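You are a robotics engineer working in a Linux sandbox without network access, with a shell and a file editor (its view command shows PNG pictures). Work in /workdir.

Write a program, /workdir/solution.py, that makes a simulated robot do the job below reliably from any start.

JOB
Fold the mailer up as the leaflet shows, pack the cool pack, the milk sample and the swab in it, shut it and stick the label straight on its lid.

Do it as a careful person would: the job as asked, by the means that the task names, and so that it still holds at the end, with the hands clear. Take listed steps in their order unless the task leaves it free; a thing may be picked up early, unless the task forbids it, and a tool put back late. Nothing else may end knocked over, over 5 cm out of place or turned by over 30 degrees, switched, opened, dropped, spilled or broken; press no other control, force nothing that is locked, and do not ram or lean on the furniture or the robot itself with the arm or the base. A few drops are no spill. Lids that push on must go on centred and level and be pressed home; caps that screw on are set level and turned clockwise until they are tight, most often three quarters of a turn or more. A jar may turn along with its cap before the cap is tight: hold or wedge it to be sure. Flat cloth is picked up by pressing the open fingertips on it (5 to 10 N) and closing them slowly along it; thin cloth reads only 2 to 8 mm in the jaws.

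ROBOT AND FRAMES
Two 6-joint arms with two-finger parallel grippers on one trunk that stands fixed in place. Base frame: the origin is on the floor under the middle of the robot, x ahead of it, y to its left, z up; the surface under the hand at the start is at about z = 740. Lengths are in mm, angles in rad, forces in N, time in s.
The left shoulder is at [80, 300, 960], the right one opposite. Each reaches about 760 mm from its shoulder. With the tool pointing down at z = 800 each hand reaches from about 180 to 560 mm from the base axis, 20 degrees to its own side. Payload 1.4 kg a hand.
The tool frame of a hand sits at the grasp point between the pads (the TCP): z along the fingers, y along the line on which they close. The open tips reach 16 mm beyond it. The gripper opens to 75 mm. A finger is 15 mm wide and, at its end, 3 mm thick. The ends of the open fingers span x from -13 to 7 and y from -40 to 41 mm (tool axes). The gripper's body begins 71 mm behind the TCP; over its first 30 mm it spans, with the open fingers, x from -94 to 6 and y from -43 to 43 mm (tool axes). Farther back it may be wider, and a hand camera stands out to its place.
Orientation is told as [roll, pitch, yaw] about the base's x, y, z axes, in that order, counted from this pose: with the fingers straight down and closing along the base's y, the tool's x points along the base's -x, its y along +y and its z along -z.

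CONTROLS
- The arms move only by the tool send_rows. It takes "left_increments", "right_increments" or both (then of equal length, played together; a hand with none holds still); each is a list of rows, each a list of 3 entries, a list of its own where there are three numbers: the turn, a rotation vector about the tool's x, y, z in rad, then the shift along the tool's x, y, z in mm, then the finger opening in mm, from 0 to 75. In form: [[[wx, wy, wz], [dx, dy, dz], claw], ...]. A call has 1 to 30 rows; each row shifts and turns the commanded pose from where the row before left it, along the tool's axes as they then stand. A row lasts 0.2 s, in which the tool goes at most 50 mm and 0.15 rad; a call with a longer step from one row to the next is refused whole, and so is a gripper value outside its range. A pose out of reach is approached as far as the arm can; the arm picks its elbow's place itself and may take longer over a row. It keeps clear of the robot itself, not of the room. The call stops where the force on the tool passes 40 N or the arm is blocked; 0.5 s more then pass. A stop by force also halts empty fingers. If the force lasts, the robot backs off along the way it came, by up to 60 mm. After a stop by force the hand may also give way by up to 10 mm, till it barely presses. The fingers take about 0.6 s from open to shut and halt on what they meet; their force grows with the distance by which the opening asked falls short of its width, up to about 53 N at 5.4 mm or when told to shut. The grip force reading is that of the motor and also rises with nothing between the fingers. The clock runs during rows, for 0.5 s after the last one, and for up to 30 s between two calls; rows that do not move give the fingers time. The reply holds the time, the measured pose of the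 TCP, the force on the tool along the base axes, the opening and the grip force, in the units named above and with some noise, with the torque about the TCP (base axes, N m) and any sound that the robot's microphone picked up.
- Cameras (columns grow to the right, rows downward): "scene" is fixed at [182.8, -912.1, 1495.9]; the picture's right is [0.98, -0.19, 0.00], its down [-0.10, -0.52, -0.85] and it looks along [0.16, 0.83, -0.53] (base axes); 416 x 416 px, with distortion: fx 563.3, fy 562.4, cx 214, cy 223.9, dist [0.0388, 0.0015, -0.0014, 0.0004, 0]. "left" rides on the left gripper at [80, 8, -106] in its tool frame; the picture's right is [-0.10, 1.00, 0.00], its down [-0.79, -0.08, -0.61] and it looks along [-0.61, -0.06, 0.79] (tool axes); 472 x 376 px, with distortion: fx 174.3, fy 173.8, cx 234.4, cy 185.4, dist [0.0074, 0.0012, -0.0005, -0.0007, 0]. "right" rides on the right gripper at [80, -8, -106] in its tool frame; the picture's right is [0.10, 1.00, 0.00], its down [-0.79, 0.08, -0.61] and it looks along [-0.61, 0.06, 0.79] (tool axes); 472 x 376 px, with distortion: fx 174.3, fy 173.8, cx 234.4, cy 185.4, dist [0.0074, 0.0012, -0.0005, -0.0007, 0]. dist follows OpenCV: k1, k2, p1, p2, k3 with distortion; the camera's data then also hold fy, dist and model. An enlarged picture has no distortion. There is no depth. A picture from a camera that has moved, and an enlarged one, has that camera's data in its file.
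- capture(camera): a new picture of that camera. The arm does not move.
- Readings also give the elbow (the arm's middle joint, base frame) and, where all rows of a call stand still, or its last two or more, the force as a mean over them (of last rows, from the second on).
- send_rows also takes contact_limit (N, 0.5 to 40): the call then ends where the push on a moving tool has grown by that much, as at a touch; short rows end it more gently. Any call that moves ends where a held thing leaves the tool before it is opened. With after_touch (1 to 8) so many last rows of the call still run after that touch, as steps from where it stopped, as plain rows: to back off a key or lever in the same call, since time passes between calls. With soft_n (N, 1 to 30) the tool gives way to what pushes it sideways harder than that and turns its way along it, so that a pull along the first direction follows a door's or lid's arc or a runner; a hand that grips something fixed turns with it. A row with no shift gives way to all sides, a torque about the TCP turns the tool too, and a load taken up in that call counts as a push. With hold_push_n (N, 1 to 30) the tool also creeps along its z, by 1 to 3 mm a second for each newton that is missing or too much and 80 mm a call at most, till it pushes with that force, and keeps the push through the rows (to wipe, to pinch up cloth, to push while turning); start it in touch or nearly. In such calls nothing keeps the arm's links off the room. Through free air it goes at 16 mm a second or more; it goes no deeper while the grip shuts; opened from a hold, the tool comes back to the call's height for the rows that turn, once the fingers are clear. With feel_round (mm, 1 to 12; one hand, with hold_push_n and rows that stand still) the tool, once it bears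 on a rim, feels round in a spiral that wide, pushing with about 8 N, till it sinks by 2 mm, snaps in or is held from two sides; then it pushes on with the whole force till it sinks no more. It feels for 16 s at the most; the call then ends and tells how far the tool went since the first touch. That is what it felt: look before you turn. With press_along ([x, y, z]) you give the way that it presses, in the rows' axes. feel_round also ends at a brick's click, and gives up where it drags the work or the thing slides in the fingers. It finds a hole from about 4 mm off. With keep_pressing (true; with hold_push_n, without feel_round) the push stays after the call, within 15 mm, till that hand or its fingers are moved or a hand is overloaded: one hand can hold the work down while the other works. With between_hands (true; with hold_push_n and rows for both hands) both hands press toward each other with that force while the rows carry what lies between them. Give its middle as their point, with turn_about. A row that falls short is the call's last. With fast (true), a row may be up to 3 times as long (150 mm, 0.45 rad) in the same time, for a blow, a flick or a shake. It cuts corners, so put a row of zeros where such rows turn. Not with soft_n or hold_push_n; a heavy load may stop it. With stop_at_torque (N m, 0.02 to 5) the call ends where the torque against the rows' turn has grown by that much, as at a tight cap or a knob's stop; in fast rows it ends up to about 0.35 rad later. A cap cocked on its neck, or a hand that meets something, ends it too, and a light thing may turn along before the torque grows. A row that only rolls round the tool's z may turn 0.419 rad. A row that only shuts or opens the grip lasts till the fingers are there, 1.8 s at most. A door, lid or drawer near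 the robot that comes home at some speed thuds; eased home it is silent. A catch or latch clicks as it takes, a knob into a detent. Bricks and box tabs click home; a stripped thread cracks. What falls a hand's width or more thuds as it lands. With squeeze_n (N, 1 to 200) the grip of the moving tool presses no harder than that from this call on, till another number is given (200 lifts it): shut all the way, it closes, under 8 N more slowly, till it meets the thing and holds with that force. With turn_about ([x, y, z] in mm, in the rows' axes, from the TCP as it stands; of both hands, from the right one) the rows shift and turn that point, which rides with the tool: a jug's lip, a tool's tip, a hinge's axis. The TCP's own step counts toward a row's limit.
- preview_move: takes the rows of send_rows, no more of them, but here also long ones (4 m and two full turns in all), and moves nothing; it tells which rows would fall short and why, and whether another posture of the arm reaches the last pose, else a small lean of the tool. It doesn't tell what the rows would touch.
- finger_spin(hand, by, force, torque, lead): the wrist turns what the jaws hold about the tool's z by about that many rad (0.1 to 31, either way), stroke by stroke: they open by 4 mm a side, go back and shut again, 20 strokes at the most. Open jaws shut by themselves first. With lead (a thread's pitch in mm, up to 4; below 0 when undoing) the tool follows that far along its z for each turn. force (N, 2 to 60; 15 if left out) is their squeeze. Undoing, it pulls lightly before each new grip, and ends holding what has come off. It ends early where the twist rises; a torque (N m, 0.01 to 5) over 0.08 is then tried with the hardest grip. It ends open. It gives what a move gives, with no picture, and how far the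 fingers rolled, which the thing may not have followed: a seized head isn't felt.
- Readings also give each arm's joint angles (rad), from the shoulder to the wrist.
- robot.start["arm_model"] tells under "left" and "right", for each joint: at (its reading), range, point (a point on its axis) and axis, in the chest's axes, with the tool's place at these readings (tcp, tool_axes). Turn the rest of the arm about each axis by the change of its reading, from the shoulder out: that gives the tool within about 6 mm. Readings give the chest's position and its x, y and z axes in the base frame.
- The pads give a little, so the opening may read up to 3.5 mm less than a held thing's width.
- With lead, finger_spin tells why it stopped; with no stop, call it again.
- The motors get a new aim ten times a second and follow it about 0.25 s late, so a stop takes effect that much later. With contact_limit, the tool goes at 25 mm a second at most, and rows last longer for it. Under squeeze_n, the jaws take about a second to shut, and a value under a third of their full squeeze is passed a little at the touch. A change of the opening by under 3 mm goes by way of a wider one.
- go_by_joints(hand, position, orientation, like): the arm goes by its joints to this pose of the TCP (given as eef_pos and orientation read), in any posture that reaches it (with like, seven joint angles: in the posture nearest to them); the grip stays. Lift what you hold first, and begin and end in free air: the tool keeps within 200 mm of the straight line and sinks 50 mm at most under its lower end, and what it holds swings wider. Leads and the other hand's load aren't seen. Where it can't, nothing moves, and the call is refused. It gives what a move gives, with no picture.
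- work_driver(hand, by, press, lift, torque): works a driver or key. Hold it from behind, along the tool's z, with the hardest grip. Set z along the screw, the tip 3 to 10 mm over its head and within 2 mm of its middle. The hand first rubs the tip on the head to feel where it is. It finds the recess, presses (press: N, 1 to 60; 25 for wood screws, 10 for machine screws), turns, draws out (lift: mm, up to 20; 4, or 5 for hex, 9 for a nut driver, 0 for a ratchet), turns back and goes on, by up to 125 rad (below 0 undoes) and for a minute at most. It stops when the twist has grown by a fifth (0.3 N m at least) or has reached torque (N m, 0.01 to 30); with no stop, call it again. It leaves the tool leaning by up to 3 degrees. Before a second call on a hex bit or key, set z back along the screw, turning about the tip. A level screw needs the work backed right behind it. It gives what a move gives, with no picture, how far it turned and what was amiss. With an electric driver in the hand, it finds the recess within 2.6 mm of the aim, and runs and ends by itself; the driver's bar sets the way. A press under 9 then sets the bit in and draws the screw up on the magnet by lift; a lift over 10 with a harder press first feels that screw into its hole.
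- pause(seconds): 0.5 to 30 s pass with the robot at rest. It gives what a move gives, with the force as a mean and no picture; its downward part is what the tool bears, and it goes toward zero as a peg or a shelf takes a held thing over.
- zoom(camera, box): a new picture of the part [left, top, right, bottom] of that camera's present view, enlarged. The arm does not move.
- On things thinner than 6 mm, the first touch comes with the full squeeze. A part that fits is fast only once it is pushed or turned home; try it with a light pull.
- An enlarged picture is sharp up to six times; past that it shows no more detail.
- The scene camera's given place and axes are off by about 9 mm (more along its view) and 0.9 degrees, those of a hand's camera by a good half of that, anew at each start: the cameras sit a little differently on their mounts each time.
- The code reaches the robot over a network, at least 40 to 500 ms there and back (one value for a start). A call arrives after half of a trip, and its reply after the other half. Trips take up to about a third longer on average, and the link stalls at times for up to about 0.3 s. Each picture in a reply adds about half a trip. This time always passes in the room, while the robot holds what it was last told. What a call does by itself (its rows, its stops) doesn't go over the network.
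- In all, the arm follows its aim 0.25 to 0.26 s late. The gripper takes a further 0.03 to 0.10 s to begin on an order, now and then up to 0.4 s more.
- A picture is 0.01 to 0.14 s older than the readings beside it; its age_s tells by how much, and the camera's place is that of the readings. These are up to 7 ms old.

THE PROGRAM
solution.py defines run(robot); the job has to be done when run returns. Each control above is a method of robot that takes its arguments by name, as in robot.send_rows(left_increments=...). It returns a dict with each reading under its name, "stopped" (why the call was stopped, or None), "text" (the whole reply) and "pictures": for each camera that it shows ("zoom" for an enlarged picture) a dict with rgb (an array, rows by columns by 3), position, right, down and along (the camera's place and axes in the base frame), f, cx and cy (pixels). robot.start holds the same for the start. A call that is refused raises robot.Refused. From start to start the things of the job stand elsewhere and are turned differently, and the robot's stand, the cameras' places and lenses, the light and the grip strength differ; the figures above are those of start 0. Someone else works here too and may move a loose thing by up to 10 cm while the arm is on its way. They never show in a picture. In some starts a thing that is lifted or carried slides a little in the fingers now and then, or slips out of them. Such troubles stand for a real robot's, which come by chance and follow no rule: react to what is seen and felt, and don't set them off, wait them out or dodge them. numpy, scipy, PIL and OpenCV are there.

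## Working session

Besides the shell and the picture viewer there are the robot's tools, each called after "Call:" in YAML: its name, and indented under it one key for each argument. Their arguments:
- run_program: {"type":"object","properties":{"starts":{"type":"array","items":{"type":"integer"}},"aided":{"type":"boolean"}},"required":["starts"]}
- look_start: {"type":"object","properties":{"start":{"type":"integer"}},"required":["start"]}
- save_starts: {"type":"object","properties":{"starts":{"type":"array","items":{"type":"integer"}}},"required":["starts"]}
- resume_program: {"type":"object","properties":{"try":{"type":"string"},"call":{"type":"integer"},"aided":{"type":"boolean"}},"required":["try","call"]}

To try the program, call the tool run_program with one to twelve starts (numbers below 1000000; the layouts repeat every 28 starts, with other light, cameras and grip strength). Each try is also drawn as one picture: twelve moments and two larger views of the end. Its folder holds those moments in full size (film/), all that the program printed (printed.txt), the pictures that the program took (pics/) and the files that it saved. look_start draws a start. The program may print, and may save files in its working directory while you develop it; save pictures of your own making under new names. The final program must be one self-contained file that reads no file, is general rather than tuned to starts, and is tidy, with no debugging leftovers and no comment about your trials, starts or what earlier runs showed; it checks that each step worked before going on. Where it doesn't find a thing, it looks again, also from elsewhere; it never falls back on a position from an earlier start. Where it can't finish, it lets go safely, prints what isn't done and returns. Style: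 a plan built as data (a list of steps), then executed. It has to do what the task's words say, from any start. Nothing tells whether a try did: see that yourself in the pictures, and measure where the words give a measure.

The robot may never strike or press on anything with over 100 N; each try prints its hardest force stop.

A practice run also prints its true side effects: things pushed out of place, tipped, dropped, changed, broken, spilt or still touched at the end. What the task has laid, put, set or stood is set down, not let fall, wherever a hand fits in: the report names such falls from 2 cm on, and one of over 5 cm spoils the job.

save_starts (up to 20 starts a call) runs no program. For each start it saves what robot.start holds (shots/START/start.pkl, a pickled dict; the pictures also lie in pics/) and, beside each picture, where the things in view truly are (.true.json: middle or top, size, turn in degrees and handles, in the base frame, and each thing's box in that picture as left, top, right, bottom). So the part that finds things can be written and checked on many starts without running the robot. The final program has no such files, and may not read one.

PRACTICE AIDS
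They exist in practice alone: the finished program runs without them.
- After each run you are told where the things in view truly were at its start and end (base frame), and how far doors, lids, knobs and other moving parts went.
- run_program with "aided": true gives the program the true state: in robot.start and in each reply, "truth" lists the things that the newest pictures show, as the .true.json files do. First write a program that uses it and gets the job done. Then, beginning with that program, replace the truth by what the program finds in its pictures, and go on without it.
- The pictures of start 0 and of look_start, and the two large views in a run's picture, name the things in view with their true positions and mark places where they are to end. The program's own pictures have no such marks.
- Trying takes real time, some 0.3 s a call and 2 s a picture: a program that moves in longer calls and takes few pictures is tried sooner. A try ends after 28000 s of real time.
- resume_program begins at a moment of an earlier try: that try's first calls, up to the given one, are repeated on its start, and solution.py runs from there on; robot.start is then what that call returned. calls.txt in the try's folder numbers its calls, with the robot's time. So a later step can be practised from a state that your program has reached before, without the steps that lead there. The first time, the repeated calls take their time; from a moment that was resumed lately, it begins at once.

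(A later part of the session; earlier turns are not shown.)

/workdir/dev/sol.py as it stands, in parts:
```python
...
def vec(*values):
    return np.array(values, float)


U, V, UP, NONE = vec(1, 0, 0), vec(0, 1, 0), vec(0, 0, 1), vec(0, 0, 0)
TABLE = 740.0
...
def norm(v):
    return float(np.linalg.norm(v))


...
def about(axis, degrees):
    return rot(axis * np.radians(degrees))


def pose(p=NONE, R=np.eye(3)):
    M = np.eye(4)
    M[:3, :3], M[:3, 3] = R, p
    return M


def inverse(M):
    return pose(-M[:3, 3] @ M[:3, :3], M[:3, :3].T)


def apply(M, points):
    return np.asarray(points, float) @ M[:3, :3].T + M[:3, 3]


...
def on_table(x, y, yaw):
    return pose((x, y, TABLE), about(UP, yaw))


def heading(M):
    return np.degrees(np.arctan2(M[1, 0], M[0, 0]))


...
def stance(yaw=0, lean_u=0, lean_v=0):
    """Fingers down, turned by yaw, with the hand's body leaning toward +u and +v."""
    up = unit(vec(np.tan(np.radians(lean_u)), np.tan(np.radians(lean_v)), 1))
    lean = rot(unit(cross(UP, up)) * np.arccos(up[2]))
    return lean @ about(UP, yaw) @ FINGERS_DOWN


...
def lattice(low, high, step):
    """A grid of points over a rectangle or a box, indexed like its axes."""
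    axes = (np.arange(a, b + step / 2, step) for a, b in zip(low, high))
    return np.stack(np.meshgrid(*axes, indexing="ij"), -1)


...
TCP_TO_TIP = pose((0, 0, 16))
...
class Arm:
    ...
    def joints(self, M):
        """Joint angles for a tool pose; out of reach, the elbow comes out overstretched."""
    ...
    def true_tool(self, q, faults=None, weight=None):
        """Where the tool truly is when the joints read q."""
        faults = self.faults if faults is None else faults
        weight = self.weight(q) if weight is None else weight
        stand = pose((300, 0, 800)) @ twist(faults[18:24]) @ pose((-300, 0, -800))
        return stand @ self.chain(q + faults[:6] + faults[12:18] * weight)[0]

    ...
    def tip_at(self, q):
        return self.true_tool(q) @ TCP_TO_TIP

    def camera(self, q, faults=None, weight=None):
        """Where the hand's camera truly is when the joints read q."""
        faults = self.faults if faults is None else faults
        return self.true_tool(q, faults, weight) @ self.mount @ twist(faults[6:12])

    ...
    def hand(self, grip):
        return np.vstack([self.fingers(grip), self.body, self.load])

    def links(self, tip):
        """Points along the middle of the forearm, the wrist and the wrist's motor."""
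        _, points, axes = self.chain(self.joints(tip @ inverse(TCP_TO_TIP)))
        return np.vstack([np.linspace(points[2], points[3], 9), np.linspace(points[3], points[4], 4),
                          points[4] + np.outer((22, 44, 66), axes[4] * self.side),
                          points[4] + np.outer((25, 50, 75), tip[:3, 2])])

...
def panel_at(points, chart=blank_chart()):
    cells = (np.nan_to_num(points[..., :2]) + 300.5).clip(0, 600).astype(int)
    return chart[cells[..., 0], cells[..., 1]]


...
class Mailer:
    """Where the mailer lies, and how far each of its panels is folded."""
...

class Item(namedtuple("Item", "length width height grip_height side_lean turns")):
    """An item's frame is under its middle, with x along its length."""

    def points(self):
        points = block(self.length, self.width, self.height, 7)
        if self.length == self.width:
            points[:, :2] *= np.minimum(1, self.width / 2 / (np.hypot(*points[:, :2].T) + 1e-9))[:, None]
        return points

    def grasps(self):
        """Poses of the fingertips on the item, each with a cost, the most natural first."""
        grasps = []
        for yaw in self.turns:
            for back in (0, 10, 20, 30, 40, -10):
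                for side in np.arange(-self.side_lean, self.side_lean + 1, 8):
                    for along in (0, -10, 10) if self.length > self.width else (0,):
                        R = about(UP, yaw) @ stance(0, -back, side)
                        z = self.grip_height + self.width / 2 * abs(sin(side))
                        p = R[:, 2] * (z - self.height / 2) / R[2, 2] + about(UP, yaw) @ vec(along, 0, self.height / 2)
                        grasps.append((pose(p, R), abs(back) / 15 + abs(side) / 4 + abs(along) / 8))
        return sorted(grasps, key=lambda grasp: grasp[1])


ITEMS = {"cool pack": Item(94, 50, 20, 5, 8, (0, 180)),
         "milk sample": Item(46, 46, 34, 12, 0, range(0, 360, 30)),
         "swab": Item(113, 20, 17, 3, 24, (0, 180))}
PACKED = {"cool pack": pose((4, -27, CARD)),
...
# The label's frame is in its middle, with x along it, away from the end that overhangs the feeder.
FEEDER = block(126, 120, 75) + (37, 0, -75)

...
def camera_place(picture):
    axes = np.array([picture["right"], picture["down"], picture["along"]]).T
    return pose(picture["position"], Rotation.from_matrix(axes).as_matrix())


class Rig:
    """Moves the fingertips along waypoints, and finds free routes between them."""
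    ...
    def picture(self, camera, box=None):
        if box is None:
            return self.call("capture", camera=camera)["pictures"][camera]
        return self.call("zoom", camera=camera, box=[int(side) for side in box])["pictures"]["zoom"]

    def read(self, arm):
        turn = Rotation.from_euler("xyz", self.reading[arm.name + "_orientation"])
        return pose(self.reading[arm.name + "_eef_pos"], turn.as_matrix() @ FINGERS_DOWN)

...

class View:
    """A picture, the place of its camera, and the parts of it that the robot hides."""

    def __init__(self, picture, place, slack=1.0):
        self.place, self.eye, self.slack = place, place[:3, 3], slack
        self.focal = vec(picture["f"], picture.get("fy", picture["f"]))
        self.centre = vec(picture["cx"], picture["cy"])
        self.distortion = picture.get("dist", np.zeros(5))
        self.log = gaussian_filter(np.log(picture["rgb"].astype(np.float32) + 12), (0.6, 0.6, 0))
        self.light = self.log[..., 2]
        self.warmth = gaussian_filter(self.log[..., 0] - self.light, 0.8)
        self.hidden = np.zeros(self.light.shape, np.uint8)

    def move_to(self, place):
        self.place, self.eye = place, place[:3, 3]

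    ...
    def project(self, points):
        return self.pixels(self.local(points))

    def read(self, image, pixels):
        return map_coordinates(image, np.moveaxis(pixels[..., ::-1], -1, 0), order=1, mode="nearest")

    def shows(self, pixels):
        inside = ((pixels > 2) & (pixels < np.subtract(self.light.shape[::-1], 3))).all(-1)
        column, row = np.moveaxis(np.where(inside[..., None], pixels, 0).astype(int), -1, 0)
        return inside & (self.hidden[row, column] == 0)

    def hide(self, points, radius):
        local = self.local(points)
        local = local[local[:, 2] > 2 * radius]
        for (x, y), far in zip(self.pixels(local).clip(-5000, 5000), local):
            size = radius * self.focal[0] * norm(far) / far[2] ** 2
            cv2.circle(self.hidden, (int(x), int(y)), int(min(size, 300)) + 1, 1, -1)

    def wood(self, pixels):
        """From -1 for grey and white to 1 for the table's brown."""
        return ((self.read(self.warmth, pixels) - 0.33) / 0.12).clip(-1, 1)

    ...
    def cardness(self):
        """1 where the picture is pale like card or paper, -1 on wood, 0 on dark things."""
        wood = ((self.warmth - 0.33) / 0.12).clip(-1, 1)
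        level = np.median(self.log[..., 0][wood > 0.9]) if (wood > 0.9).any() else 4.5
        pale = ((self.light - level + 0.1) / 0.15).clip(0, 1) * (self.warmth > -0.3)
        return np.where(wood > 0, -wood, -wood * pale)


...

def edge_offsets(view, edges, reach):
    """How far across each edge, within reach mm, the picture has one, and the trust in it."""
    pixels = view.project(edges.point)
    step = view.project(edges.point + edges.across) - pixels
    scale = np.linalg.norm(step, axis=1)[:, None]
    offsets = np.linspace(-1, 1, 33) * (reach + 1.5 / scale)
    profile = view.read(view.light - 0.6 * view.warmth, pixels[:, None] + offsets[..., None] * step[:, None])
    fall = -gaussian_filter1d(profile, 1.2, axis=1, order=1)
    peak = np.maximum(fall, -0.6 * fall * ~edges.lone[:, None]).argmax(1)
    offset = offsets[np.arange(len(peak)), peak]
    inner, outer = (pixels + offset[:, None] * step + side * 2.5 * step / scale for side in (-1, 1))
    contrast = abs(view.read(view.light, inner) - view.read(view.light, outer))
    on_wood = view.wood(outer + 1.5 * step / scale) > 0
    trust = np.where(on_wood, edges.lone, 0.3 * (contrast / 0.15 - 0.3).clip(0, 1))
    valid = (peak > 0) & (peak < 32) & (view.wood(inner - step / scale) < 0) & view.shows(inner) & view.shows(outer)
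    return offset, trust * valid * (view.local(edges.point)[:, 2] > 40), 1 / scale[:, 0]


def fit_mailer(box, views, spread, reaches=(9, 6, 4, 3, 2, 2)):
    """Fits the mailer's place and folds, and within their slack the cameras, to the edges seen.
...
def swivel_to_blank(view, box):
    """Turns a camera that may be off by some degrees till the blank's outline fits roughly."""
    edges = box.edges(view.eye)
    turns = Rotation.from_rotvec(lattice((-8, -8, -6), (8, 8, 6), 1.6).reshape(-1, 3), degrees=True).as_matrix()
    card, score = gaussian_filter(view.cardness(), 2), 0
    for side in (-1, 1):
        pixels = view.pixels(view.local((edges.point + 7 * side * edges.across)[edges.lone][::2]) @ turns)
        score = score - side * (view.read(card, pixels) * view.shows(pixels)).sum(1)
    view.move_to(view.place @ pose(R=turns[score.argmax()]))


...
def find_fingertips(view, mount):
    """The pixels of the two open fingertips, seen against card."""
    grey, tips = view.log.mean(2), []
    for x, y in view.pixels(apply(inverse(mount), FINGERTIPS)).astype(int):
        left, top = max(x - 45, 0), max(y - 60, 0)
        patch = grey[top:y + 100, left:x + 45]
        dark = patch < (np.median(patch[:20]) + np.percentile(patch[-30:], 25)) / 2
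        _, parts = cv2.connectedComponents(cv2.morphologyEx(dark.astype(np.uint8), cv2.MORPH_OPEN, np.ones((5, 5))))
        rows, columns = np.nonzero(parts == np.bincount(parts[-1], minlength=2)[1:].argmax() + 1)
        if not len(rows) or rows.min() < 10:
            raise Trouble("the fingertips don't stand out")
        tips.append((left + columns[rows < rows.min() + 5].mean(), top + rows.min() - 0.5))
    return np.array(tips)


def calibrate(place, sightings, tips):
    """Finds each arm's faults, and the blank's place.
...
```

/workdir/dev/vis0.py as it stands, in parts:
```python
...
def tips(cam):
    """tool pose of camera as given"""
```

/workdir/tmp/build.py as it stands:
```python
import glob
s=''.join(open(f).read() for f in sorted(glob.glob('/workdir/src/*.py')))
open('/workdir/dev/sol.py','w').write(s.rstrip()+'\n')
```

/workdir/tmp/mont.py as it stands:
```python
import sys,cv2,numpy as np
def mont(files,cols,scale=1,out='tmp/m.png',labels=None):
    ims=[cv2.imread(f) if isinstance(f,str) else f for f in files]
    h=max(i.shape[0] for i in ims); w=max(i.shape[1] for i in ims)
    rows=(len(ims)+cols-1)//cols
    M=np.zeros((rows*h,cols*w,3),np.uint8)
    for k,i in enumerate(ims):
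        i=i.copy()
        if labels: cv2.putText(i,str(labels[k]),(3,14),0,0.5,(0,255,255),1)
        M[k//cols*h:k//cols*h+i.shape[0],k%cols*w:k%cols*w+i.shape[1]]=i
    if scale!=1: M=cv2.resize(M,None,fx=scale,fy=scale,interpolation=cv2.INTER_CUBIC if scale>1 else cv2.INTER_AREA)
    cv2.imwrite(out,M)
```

View /workdir/tmp/m1.png

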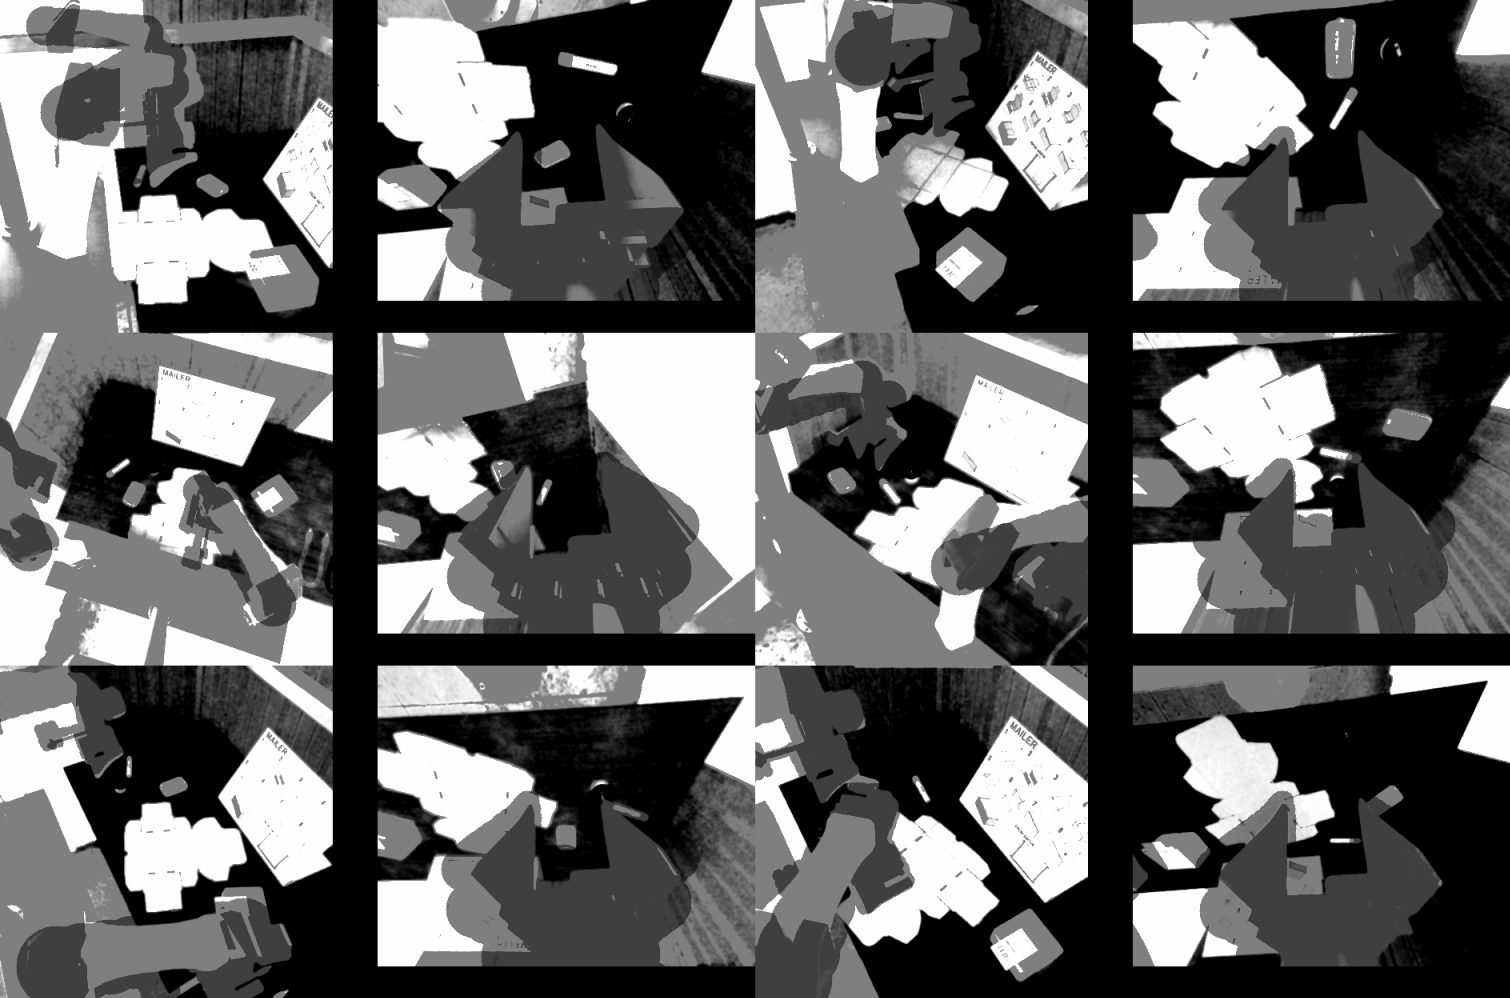

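```bash
cd /workdir; cat > tmp/t2.py <<'E'
import pickle,sys,json,os,time
sys.path.insert(0,'dev'); sys.path.insert(0,'tmp')
from sol import *
np.set_printoptions(precision=2,suppress=True,linewidth=200)
L=pickle.load(open('tmp/layouts.pkl','rb')); S={}
class R: pass
G=np.insert(lattice((-100,-250),(300,250),6),2,0,-1).reshape(-1,3); near=cKDTree(G[panel_at(G)>=0]).query(G)[0]; far=cKDTree(G[panel_at(G)<0]).query(G)[0]
for s in sorted(map(int,os.listdir('shots'))):
    R.start=st=pickle.load(open(f'shots/{s}/start.pkl','rb')); rig=Rig(R)
    views={'scene':View(st['pictures']['scene'],camera_place(st['pictures']['scene']))}
    for a in rig.arm.values(): views[a.name]=View(st['pictures'][a.name],a.camera(a.joints(rig.read(a))))
    l=L[s%28]; T=on_table(*l['mailer']['centre'][:2],l['mailer']['yaw']+90)
    for n,v in views.items():
        for a in rig.arm.values(): v.hide(apply(a.aim,a.hand(a.grip)),10); v.hide(a.links(a.aim),45)
        o=[]
        for m in(far>30,(near>30)&(near<80)&(G[:,0]>-30)&(G[:,0]<270)):
            q=v.project(apply(T,G[m])); q=q[v.shows(q)]
            o+=[np.median(v.read(x,q)) for x in(v.warmth,v.log[...,1]-v.light,v.light,v.log[...,0])] if len(q)>50 else [np.nan]*4
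        S.setdefault(n=='scene',[]).append(o)
for k,v in S.items():
    v=np.array(v); v=np.c_[v,v[:,4]-v[:,0],v[:,2]-v[:,7]]; print(k,'card: warm g-b light red | wood: ... | dwarm, cardlight-woodred'); print(np.nanpercentile(v,[0,5,50,95,100],axis=0))
E
python tmp/t2.py; cat > tmp/t3.py <<'E'
import pickle,sys,json,os,time
sys.path.insert(0,'dev'); sys.path.insert(0,'tmp')
from sol import *
np.set_printoptions(precision=1,suppress=True,linewidth=200)
class R: pass
C=pickle.load(open('dev/calib.pkl','rb'))
for s in (10,12,19,22):
    B,R.start,log=pickle.load(open(f'runs/007_start{s}/log.pkl','rb')); rig=Rig(R); A={a.name:a for a in rig.arm.values()}
    box=Mailer(B@pose((10,-12,0),about(UP,3))); S=[]; t=time.time(); ns=[]
    for h,r,last in log:
        a=A[h]; p=r['pictures'][h]; q=a.joints(camera_place(p)@inverse(a.mount)); v=View(p,a.camera(q),25)
        v.hide(apply(a.tip_at(q),a.hand(last[h+'_gripper_width'])),10)
        swivel_to_blank(v,box); _,_,n=fit_mailer(box,[v],np.zeros(20),(20,14,9,6,4,3,2,2)); ns.append(n)
        S.append((a,q,inverse(box.place)@v.place))
    t1=time.time(); tips={}
    _,st,zl=pickle.load(open(f'runs/008_start{s}/log.pkl','rb'))
    for h,r,last in zl:
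        v=View(r['pictures']['zoom'],np.eye(4)); tips[A[h]]=(v,find_fingertips(v,A[h].mount))
    rng=np.random.default_rng(0)
    for sub in (S,S[0:12]+S[22:34],S[10:22]+S[32:44]):
        t2=time.time(); P,off=calibrate(box.place,sub,tips); G=B@inverse(P)
        print(s,'t',round(t1-t,1),round(time.time()-t2,1),'gauge',(inverse(B)@P)[:3,3],round(heading(inverse(B)@P),1),'off',np.percentile(off,[50,90,100]),end=' ')
        for h,a in A.items():
            E=[]
            for tip in [B@pose((u,v,z),stance(y*a.side,lu,lv*a.side)) for u,v,z,y,lu,lv in[(35,0,0,-50,0,20),(0,200*a.side,0,0,0,0),(0,85*a.side,60,0,-32,0),(60,50*a.side,160,-90,0,45),(-60,0,40,-90,0,0)]]:
                q=a.joints(tip@inverse(TCP_TO_TIP)); E.append(norm((G@a.true_tool(q)@TCP_TO_TIP-a.true_tool(q,C[s,h][0])@TCP_TO_TIP)[:3,3]))
            print(np.array(E),end=' ')
        print()
    print(np.array(ns).round())
E
python tmp/t3.py
```

```text
True card: warm g-b light red | wood: ... | dwarm, cardlight-woodred
[[-0.01  0.03  4.52  4.58  0.33  0.25  3.84  4.22  0.25 -0.07]
 [ 0.02  0.04  4.6   4.73  0.41  0.3   3.92  4.46  0.38  0.01]
 [ 0.11  0.09  4.76  4.88  0.51  0.36  4.12  4.61  0.41  0.16]
 [ 0.2   0.13  4.96  5.03  0.61  0.4   4.3   4.81  0.43  0.28]
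 [ 0.21  0.14  5.01  5.11  0.63  0.42  4.39  4.84  0.44  0.33]]
False card: warm g-b light red | wood: ... | dwarm, cardlight-woodred
[[-0.02  0.03  4.53  4.63  0.38  0.29  3.83  4.29  0.35 -0.18]
 [ 0.03  0.04  4.62  4.75  0.43  0.3   3.95  4.48  0.38 -0.03]
 [ 0.1   0.08  4.85  4.96  0.51  0.35  4.17  4.67  0.4   0.17]
 [ 0.19  0.13  5.05  5.17  0.6   0.4   4.39  4.92  0.42  0.31]
 [ 0.24  0.15  5.13  5.25  0.63  0.42  4.56  5.04  0.43  0.37]]
10 t 7.7 5.3 gauge [-2. -2.  0.] -0.0 off [ 1.2  2.3 10. ] [1.1 1.  0.9 0.7 1.1] [0.9 1.6 0.8 0.5 0.4] 
10 t 7.7 2.8 gauge [-1.8 -1.6  0. ] 0.3 off [0.9 2.1 9.9] [1.2 0.3 0.7 1.  1. ] [1.2 2.2 1.7 1.5 1. ] 
10 t 7.7 2.5 gauge [-2.6 -1.   0. ] -0.1 off [0.9 2.6 7.1] [1.2 1.3 1.8 1.  1.1] [1.  1.9 1.  0.9 1.5] 
[104. 122. 117.  80.  72. 109.  79. 123.  94.  38.  43. 118.  92.  89. 109. 120.  81.  85. 107. 136. 111. 111.  65.  96.  67.  94. 125.  93.  82. 114.  63. 123. 108.  96.  76.  82. 102.  57. 119.
 101.  76. 109. 137. 130.]
12 t 8.3 5.1 gauge [3.9 0.7 0. ] 0.3 off [1.  1.9 2.5] [0.4 0.9 0.9 0.7 0.5] [0.9 0.7 0.7 0.4 0.6] 
12 t 8.3 2.7 gauge [ 4.1 -0.1  0. ] 0.3 off [1.  1.5 1.6] [0.9 0.3 1.  0.9 0.8] [1.4 0.9 1.1 0.4 1.1] 
12 t 8.3 2.2 gauge [3.7 0.8 0. ] 0.1 off [0.9 2.2 3. ] [0.7 1.4 1.  1.1 0.7] [0.7 1.  0.5 0.6 0.7] 
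[115.  88.  87.  75. 100. 126.  90.  75. 123. 101.  98. 119. 116.  99. 120.  95. 102. 121. 107.  99.  88. 130. 134. 121. 117. 115. 107. 113. 119. 137. 119. 142. 114. 131. 136. 141.  98. 117.  93.
  98. 145. 120.  92. 142.]
19 t 5.9 3.6 gauge [8.7 2.  0. ] 0.3 off [0.9 1.9 6.6] [0.4 0.6 0.7 0.7 0.6] [0.7 0.6 0.7 0.3 0.8] 
19 t 5.9 3.2 gauge [10.9  1.3  0. ] 0.5 off [0.8 1.8 5.1] [1.2 2.6 2.6 0.6 0.8] [2.  1.4 2.2 0.8 3.4] 
19 t 5.9 2.5 gauge [8.9 0.3 0. ] 0.3 off [0.9 2.1 2.7] [0.8 0.7 0.5 0.6 1. ] [0.8 1.  0.4 0.8 1.2] 
[115. 119. 123.  89. 120. 130.  86. 126.  92.  90.  87.  91. 112. 110.  82. 127.  94.  91.  97. 137. 110. 101.  92. 104.  89. 126. 108. 100. 121. 147. 110. 101.  75.  94. 112.  78. 122. 113. 125.
 132.  98.  85. 107. 130.]
22 t 4.6 4.8 gauge [1.2 2.1 0. ] 0.2 off [1.3 3.  4.7] [0.4 1.2 0.7 0.6 0.9] [1.  1.  0.9 0.6 0.9] 
22 t 4.6 2.7 gauge [2.2 2.3 0. ] 0.4 off [1.2 2.  3.5] [0.4 1.5 0.9 0.8 1. ] [0.8 1.1 0.8 1.4 1.1] 
22 t 4.6 2.5 gauge [0.8 4.1 0. ] 0.5 off [1.4 4.2 4.7] [0.8 1.7 0.7 0.5 0.9] [1.8 1.9 2.  0.3 1.7] 
[101. 104.  96.  78.  94. 106. 122. 112.  84.  75. 101.  98.  80. 100. 108. 111.  71.  74.  85. 115.  94. 107. 124. 125.  98. 116.  68. 106. 110.  83.  47. 118. 137. 110.  51.  80. 110.  54.  92.
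 111. 107.  69.  46.  87.]
```

```bash
cd /workdir; ls runs/04[1-9]*/pics/* runs/05[01]*/pics/* runs/00[1-6]*/pics/* | grep -v json | grep -v 000_ | tr '\n' ' '; python - <<'E'
import pickle,sys
sys.path.insert(0,'dev')
from sol import *
np.set_printoptions(precision=2,suppress=True,linewidth=200)
for s in (10,22):
    B,st,log=pickle.load(open(f'runs/007_start{s}/log.pkl','rb'))
    o=[]
    for h,r,last in log[::2]:
        p=r['pictures'][h]; v=View(p,camera_place(p)); q=v.project(apply(B,lattice((-40,-60,0),(200,60,0),20).reshape(-1,3))); q=q[v.shows(q)&(q[:,1]<170)]
        o.append([np.median(v.read(v.light,q)),np.median(v.read(v.warmth,q)),v.light.mean()])
    print(np.array(o).T)
E
```

```text
runs/041_start22/pics/294_left.png runs/041_start22/pics/297_left.png runs/041_start22/pics/298_zoom.png runs/041_start22/pics/299_zoom.png runs/042_start22/pics/293_zoom.png runs/042_start22/pics/307_zoom.png runs/042_start22/pics/323_zoom.png runs/042_start22/pics/325_zoom.png runs/043_start22/pics/298_zoom.png runs/043_start22/pics/312_zoom.png runs/043_start22/pics/321_zoom.png runs/044_start22/pics/330_left.png runs/044_start22/pics/331_zoom.png runs/044_start22/pics/349_zoom.png runs/044_start22/pics/357_zoom.png runs/045_start22/pics/336_left.png runs/045_start22/pics/337_zoom.png runs/045_start22/pics/352_zoom.png runs/045_start22/pics/360_zoom.png runs/046_start22/pics/338_zoom.png runs/046_start22/pics/339_zoom.png runs/047_start22/pics/339_zoom.png runs/047_start22/pics/360_zoom.png runs/048_start22/pics/365_right.png runs/048_start22/pics/369_right.png runs/048_start22/pics/370_zoom.png runs/048_start22/pics/373_right.png runs/048_start22/pics/374_zoom.png runs/049_start22/pics/373_right.png runs/049_start22/pics/374_zoom.png runs/049_start22/pics/381_right.png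 runs/049_start22/pics/382_zoom.png runs/049_start22/pics/386_zoom.png runs/050_start22/pics/367_zoom.png runs/051_start22/pics/369_right.png runs/051_start22/pics/373_zoom.png runs/051_start22/pics/381_right.png runs/051_start22/pics/382_zoom.png runs/051_start22/pics/388_zoom.png [[5.01 4.89 4.95 4.92 4.94 4.87 4.86 4.95 4.83 4.93 4.93 4.84 4.81 4.97 4.94 4.94 4.94 4.96 4.91 4.98 4.89 4.95]
 [0.07 0.07 0.07 0.07 0.07 0.07 0.07 0.07 0.07 0.07 0.08 0.06 0.06 0.06 0.06 0.06 0.06 0.06 0.07 0.06 0.06 0.06]
 [4.54 4.37 4.5  4.5  4.57 4.37 4.55 4.36 4.32 4.5  4.54 4.43 4.29 4.51 4.5  4.52 4.47 4.34 4.29 4.53 4.51 4.41]]
[[4.68 4.72 4.71 4.67 4.74 4.7  4.67 4.7  4.71 4.7  4.69 4.6  4.67 4.49 4.6  4.5  4.69 4.72 4.53 4.7  4.65 4.61]
 [0.09 0.09 0.08 0.09 0.09 0.09 0.08 0.09 0.09 0.09 0.09 0.09 0.08 0.09 0.09 0.09 0.09 0.09 0.1  0.09 0.09 0.09]
 [4.25 4.27 4.36 4.47 4.21 4.42 4.44 4.21 4.3  4.43 4.26 4.23 4.33 4.16 4.25 4.14 4.23 4.22 4.1  4.34 4.3  4.16]]ls: cannot access 'runs/00[1-6]*/pics/*': No such file or directory
```

```bash
cd /workdir; python - <<'E'
import sys; sys.path.insert(0,'tmp')
from mont import *
f=['runs/041_start22/pics/294_left.png','runs/041_start22/pics/297_left.png','runs/044_start22/pics/330_left.png','runs/045_start22/pics/336_left.png','runs/048_start22/pics/365_right.png','runs/051_start22/pics/369_right.png','runs/051_start22/pics/381_right.png','runs/043_start22/pics/321_zoom.png','runs/051_start22/pics/388_zoom.png']
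mont(f,3,1.2,'tmp/m1.png')
E
```

```text
(no output)
```

View /workdir/tmp/m1.png

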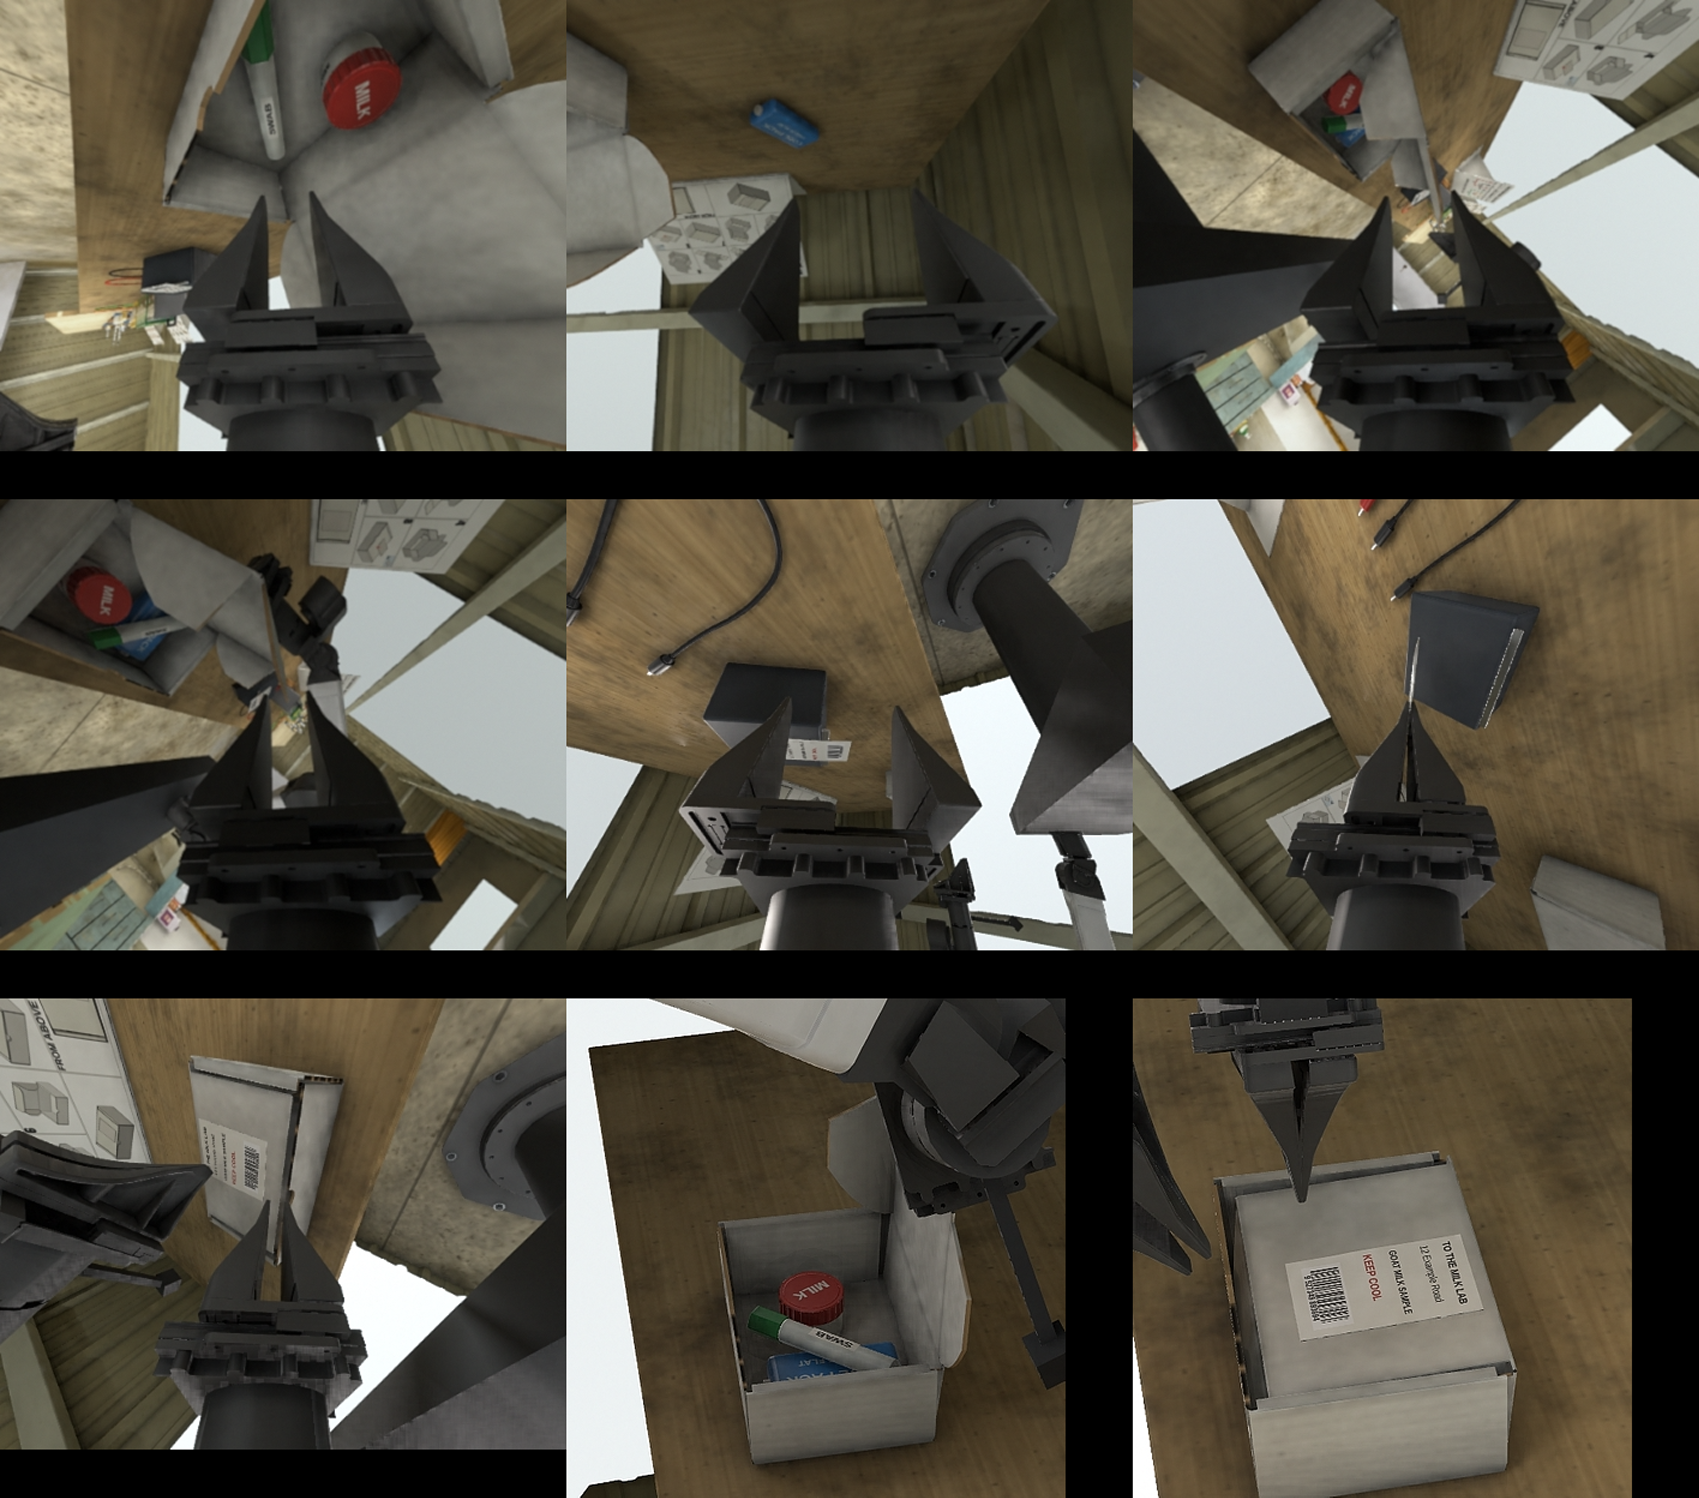

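```bash
cd /workdir; python - <<'E'
s=open('src/e_vision.py').read()
a=s.index('class View:'); b=s.index('    def move_to(')
s=s[:a]+'''USUAL_WHITE = vec(4.95, 4.93, 4.85)


def ramp(values, low, high):
    return ((values - low) / (high - low)).clip(0, 1)


class View:
    """A picture, the place of its camera, and the parts of it that the robot hides.

    Colours are logarithms, counted from white: the colour that this camera gives the card.
    """

    def __init__(self, picture, place, white=USUAL_WHITE, slack=1.0):
        self.place, self.eye, self.slack = place, place[:3, 3], slack
        self.focal = vec(picture["f"], picture.get("fy", picture["f"]))
        self.centre = vec(picture["cx"], picture["cy"])
        self.distortion = picture.get("dist", np.zeros(5))
        logs = cv2.GaussianBlur(np.log(picture["rgb"].astype(np.float32) + 12), (0, 0), 0.6) - np.float32(white)
        self.red, self.green, self.blue = cv2.split(logs)
        self.warmth = cv2.GaussianBlur(self.red - self.blue, (0, 0), 0.8)
        self.hidden = np.zeros(self.red.shape, np.uint8)

'''+s[b:]
s=s.replace("self.light.shape","self.hidden.shape")
a=s.index('    def wood(self'); b=s.index('def edge_offsets')
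s=s[:a]+'''    def colour(self, name):
        """How much each pixel is of this colour, from 0 to 1."""
        if name == "red":
            return ramp(self.red - self.green, 0.3, 0.6)
        if name == "green":
            return ramp(self.green - self.red, 0.1, 0.4) * ramp(self.green - self.blue, 0, 0.1)
        if name == "blue":
            return ramp(-self.warmth, 0.25, 0.6)
        if name == "wood":
            return ramp(self.warmth, 0.12, 0.32) * (1 - self.colour("red"))
        grey = 1 - ramp(abs(self.warmth), 0.15, 0.32)
        return grey * (ramp(self.green, -0.65, -0.35) if name == "pale" else 1 - ramp(self.green, -0.65, -0.35))

    def overhead(self, image, points):
        """What the picture has at these points of the room, and which of them it shows."""
        pixels = self.project(points)
        shown = self.shows(pixels)
        return self.read(image, pixels) * shown, shown


def overhead(views, image_of, grid, height):
    """What the views have, on average, at a level grid of points."""
    points = np.insert(grid, 2, height, -1)
    values, shown = np.sum([view.overhead(image_of(view), points) for view in views], 0)
    return values / (shown + 0.01)


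def best_match(grid, maps, template, size, yaws):
    """Where on the grid and how turned a template fits the maps best, and how well (1 at the most)."""
    step = grid[1, 0, 0] - grid[0, 0, 0]
    square = step * lattice((-(size // step),) * 2, (size // step,) * 2, 1)
    found = []
    for yaw in yaws:
        kernels = template(square @ about(UP, yaw)[:2, :2])
        scores = sum(cv2.filter2D(np.float32(layer), -1, np.float32(kernel), borderType=cv2.BORDER_CONSTANT)
                     for layer, kernel in zip(maps, kernels)) / np.abs(kernels).sum()
        found.append((scores.max(), *grid[np.unravel_index(scores.argmax(), scores.shape)], yaw))
    score, x, y, yaw = max(found)
    return on_table(x, y, yaw), score


TABLE_GRID = lattice((100, -640), (850, 640), 5)


def find_blank(views):
    def template(points):
        card = (panel_at(points) >= 0).astype(np.uint8)
        return [2.5 * card - 1.5 * cv2.dilate(card, np.ones((13, 13)))]

    card = overhead(views, lambda view: view.colour("pale") - view.colour("wood"), TABLE_GRID, TABLE)
    return best_match(TABLE_GRID, [card], template, 330, range(-180, 180, 4))


def find_marks(views, marks, level, near=None, within_mm=120, soft=5.0):
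    """The place of a thing that stands at this level, told by its coloured marks, and how well they fit."""
    def match(grid, soft, yaws):
        def template(points):
            return [-depth / soft * np.exp(-(depth / soft) ** 2 / 2) - 0.2 * (depth < 0) * -1
                    for depth in (mark.distance(points) for mark in marks)]

        maps = [overhead(views, lambda view: 2 * view.colour(mark.colour) - 1, grid, level + mark.height)
                for mark in marks]
        return best_match(grid, maps, template, size + 2 * soft, [0] if marks[0].round else yaws)

    size = max(np.hypot(abs(mark.middle) + mark.length / 2, mark.width / 2) for mark in marks)
    grid = TABLE_GRID if near is None else lattice(near[:2] - within_mm - size, near[:2] + within_mm + size, 4)
    place, _ = match(grid, 8, range(-180, 180, 10))
    place, score = match(lattice(place[:2, 3] - size - 16, place[:2, 3] + size + 16, soft / 4), soft,
                         heading(place) + np.arange(-9, 9.1, 1.5 if soft > 3 else 0.75))
    return pose(UP * (level - TABLE)) @ place, score


def bare_table(views):
    """Which cells of the table's grid have been seen as bare wood."""
    points = np.insert(TABLE_GRID, 2, TABLE, -1)
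    return sum(view.overhead(view.colour("wood"), points)[0] > 0.8 for view in views) >= 2


'''+s[b:]
s=s.replace("view.read(view.light - 0.6 * view.warmth,","view.read(view.blue - 0.6 * view.warmth,")
s=s.replace("abs(view.read(view.light, inner) - view.read(view.light, outer))","abs(view.read(view.blue, inner) - view.read(view.blue, outer))")
s=s.replace("view.wood(outer + 1.5 * step / scale) > 0","view.read(view.warmth, outer + 1.5 * step / scale) > 0.22")
s=s.replace("(view.wood(inner - step / scale) < 0)","(view.read(view.warmth, inner - step / scale) < 0.22)")
s=s.replace("gaussian_filter(view.cardness(), 2)",'gaussian_filter(view.colour("pale") - view.colour("wood"), 2)')
s=s.replace("view.log.mean(2), []","view.green, []")
s=s.replace("- 0.2 * (depth < 0) * -1","+ 0.2 * (depth < 0)")
open('src/e_vision.py','w').write(s)
s=open('src/c_things.py').read()
s=s.replace('''class Item(namedtuple("Item", "length width height grip_height side_lean turns")):''','''class Mark(namedtuple("Mark", "colour height middle length width round", defaults=[False])):
    """A coloured part of a thing, as seen from above; middle is along the thing's x."""

    def distance(self, points):
        """From the part's outline; below zero inside it."""
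        corner = self.width / 2 if self.round else 2
        beyond = abs(points - (self.middle, 0)) - (self.length / 2, self.width / 2) + corner
        return np.linalg.norm(beyond.clip(0), axis=-1) + beyond.max(-1).clip(None, 0) - corner


class Item(namedtuple("Item", "length width height grip_height side_lean turns marks")):''')
s=s.replace("(0, 180)),\n         \"milk","(0, 180), [Mark(\"blue\", 10, 0, 88, 52)]),\n         \"milk").replace("range(0, 360, 30))","range(0, 360, 30), [Mark(\"red\", 28, 0, 48, 48, True)])").replace("3, 24, (0, 180))}","3, 24, (0, 180),\n                      [Mark(\"green\", 8.5, 42, 29, 20), Mark(\"pale\", 8.5, -14, 85, 17)])}")
s=s.replace("FEEDER = block",'LABEL_MARKS = [Mark("pale", 0, 0, 90, 60), Mark("dark", 0, 74, 54, 118)]\nLABEL_LEVEL = TABLE + 75\nFEEDER = block')
open('src/c_things.py','w').write(s)
E
python tmp/build.py; cat > tmp/t3.py <<'E'
import pickle,sys,json,os,time
sys.path.insert(0,'dev'); sys.path.insert(0,'tmp')
from sol import *
from mont import mont
np.set_printoptions(precision=1,suppress=True,linewidth=200)
class R: pass
C=pickle.load(open('dev/calib.pkl','rb')); L=pickle.load(open('tmp/layouts.pkl','rb')); ims=[]
for s in (10,12,19,22):
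    B,R.start,log=pickle.load(open(f'runs/007_start{s}/log.pkl','rb')); rig=Rig(R); A={a.name:a for a in rig.arm.values()}; Vs=[]
    for h,r,last in log:
        a=A[h]; a.faults=C[s,h][0]; p=r['pictures'][h]; q=a.joints(camera_place(p)@inverse(a.mount)); v=View(p,a.camera(q))
        v.hide(apply(a.tip_at(q),a.hand(last[h+'_gripper_width'])),10); Vs.append(v)
    t=time.time(); bare=bare_table(Vs); ims.append(np.repeat(bare[::-1,::-1,None],3,2).astype('u1')*255)
    for n,m,lev in [(n,i.marks,TABLE) for n,i in ITEMS.items()]+[('label',LABEL_MARKS,LABEL_LEVEL)]:
        t=time.time(); P,sc=find_marks(Vs[::3],m,lev,soft=2 if n=='label' else 5); T=on_table(*L[s][n]['centre'][:2],L[s][n]['yaw']+90*(n=='label')); D=inverse(T)@P
        print(s,n,D[:2,3],round(heading(D),1),round(sc,2),round(time.time()-t,1))
    g=np.insert(TABLE_GRID,2,TABLE,-1); ims.append(np.dstack([np.exp(overhead(Vs,lambda v:getattr(v,c),TABLE_GRID,TABLE))*170 for c in('blue','green','red')]).clip(0,255).astype('u1')[::-1,::-1])
mont(ims,4,1.6,'tmp/m1.png')
E
python tmp/t3.py
```

```text
10 cool pack [10.  -1.3] -1.5 0.71 0.3
10 milk sample [-0.2 -0.1] 55.0 0.61 0.1
10 swab [-10.7   2.4] -0.0 0.57 0.6
10 label [7.4 2.2] 94.0 0.45 5.3
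12 cool pack [-19.1   1.6] 179.5 0.68 0.3
12 milk sample [ 9.6 -0.9] -48.0 0.56 0.1
12 swab [16.9 -2. ] -1.5 0.71 0.6
12 label [-5.7  1.4] 1.5 0.25 5.1
19 cool pack [-9.3 -0.8] -0.5 0.52 0.3
19 milk sample [0.2 9.6] 34.0 0.6 0.1
19 swab [2.8 0.4] 3.5 0.49 0.6
19 label [-198.4 -182.2] 176.0 0.57 5.2
22 cool pack [-13.3 -11.6] -176.5 0.49 0.3
22 milk sample [5.9 9.8] 151.0 0.63 0.1
22 swab [-7.8 -2.3] 1.0 0.66 0.6
22 label [-2.  -1.4] 2.3 0.42 4.9
```

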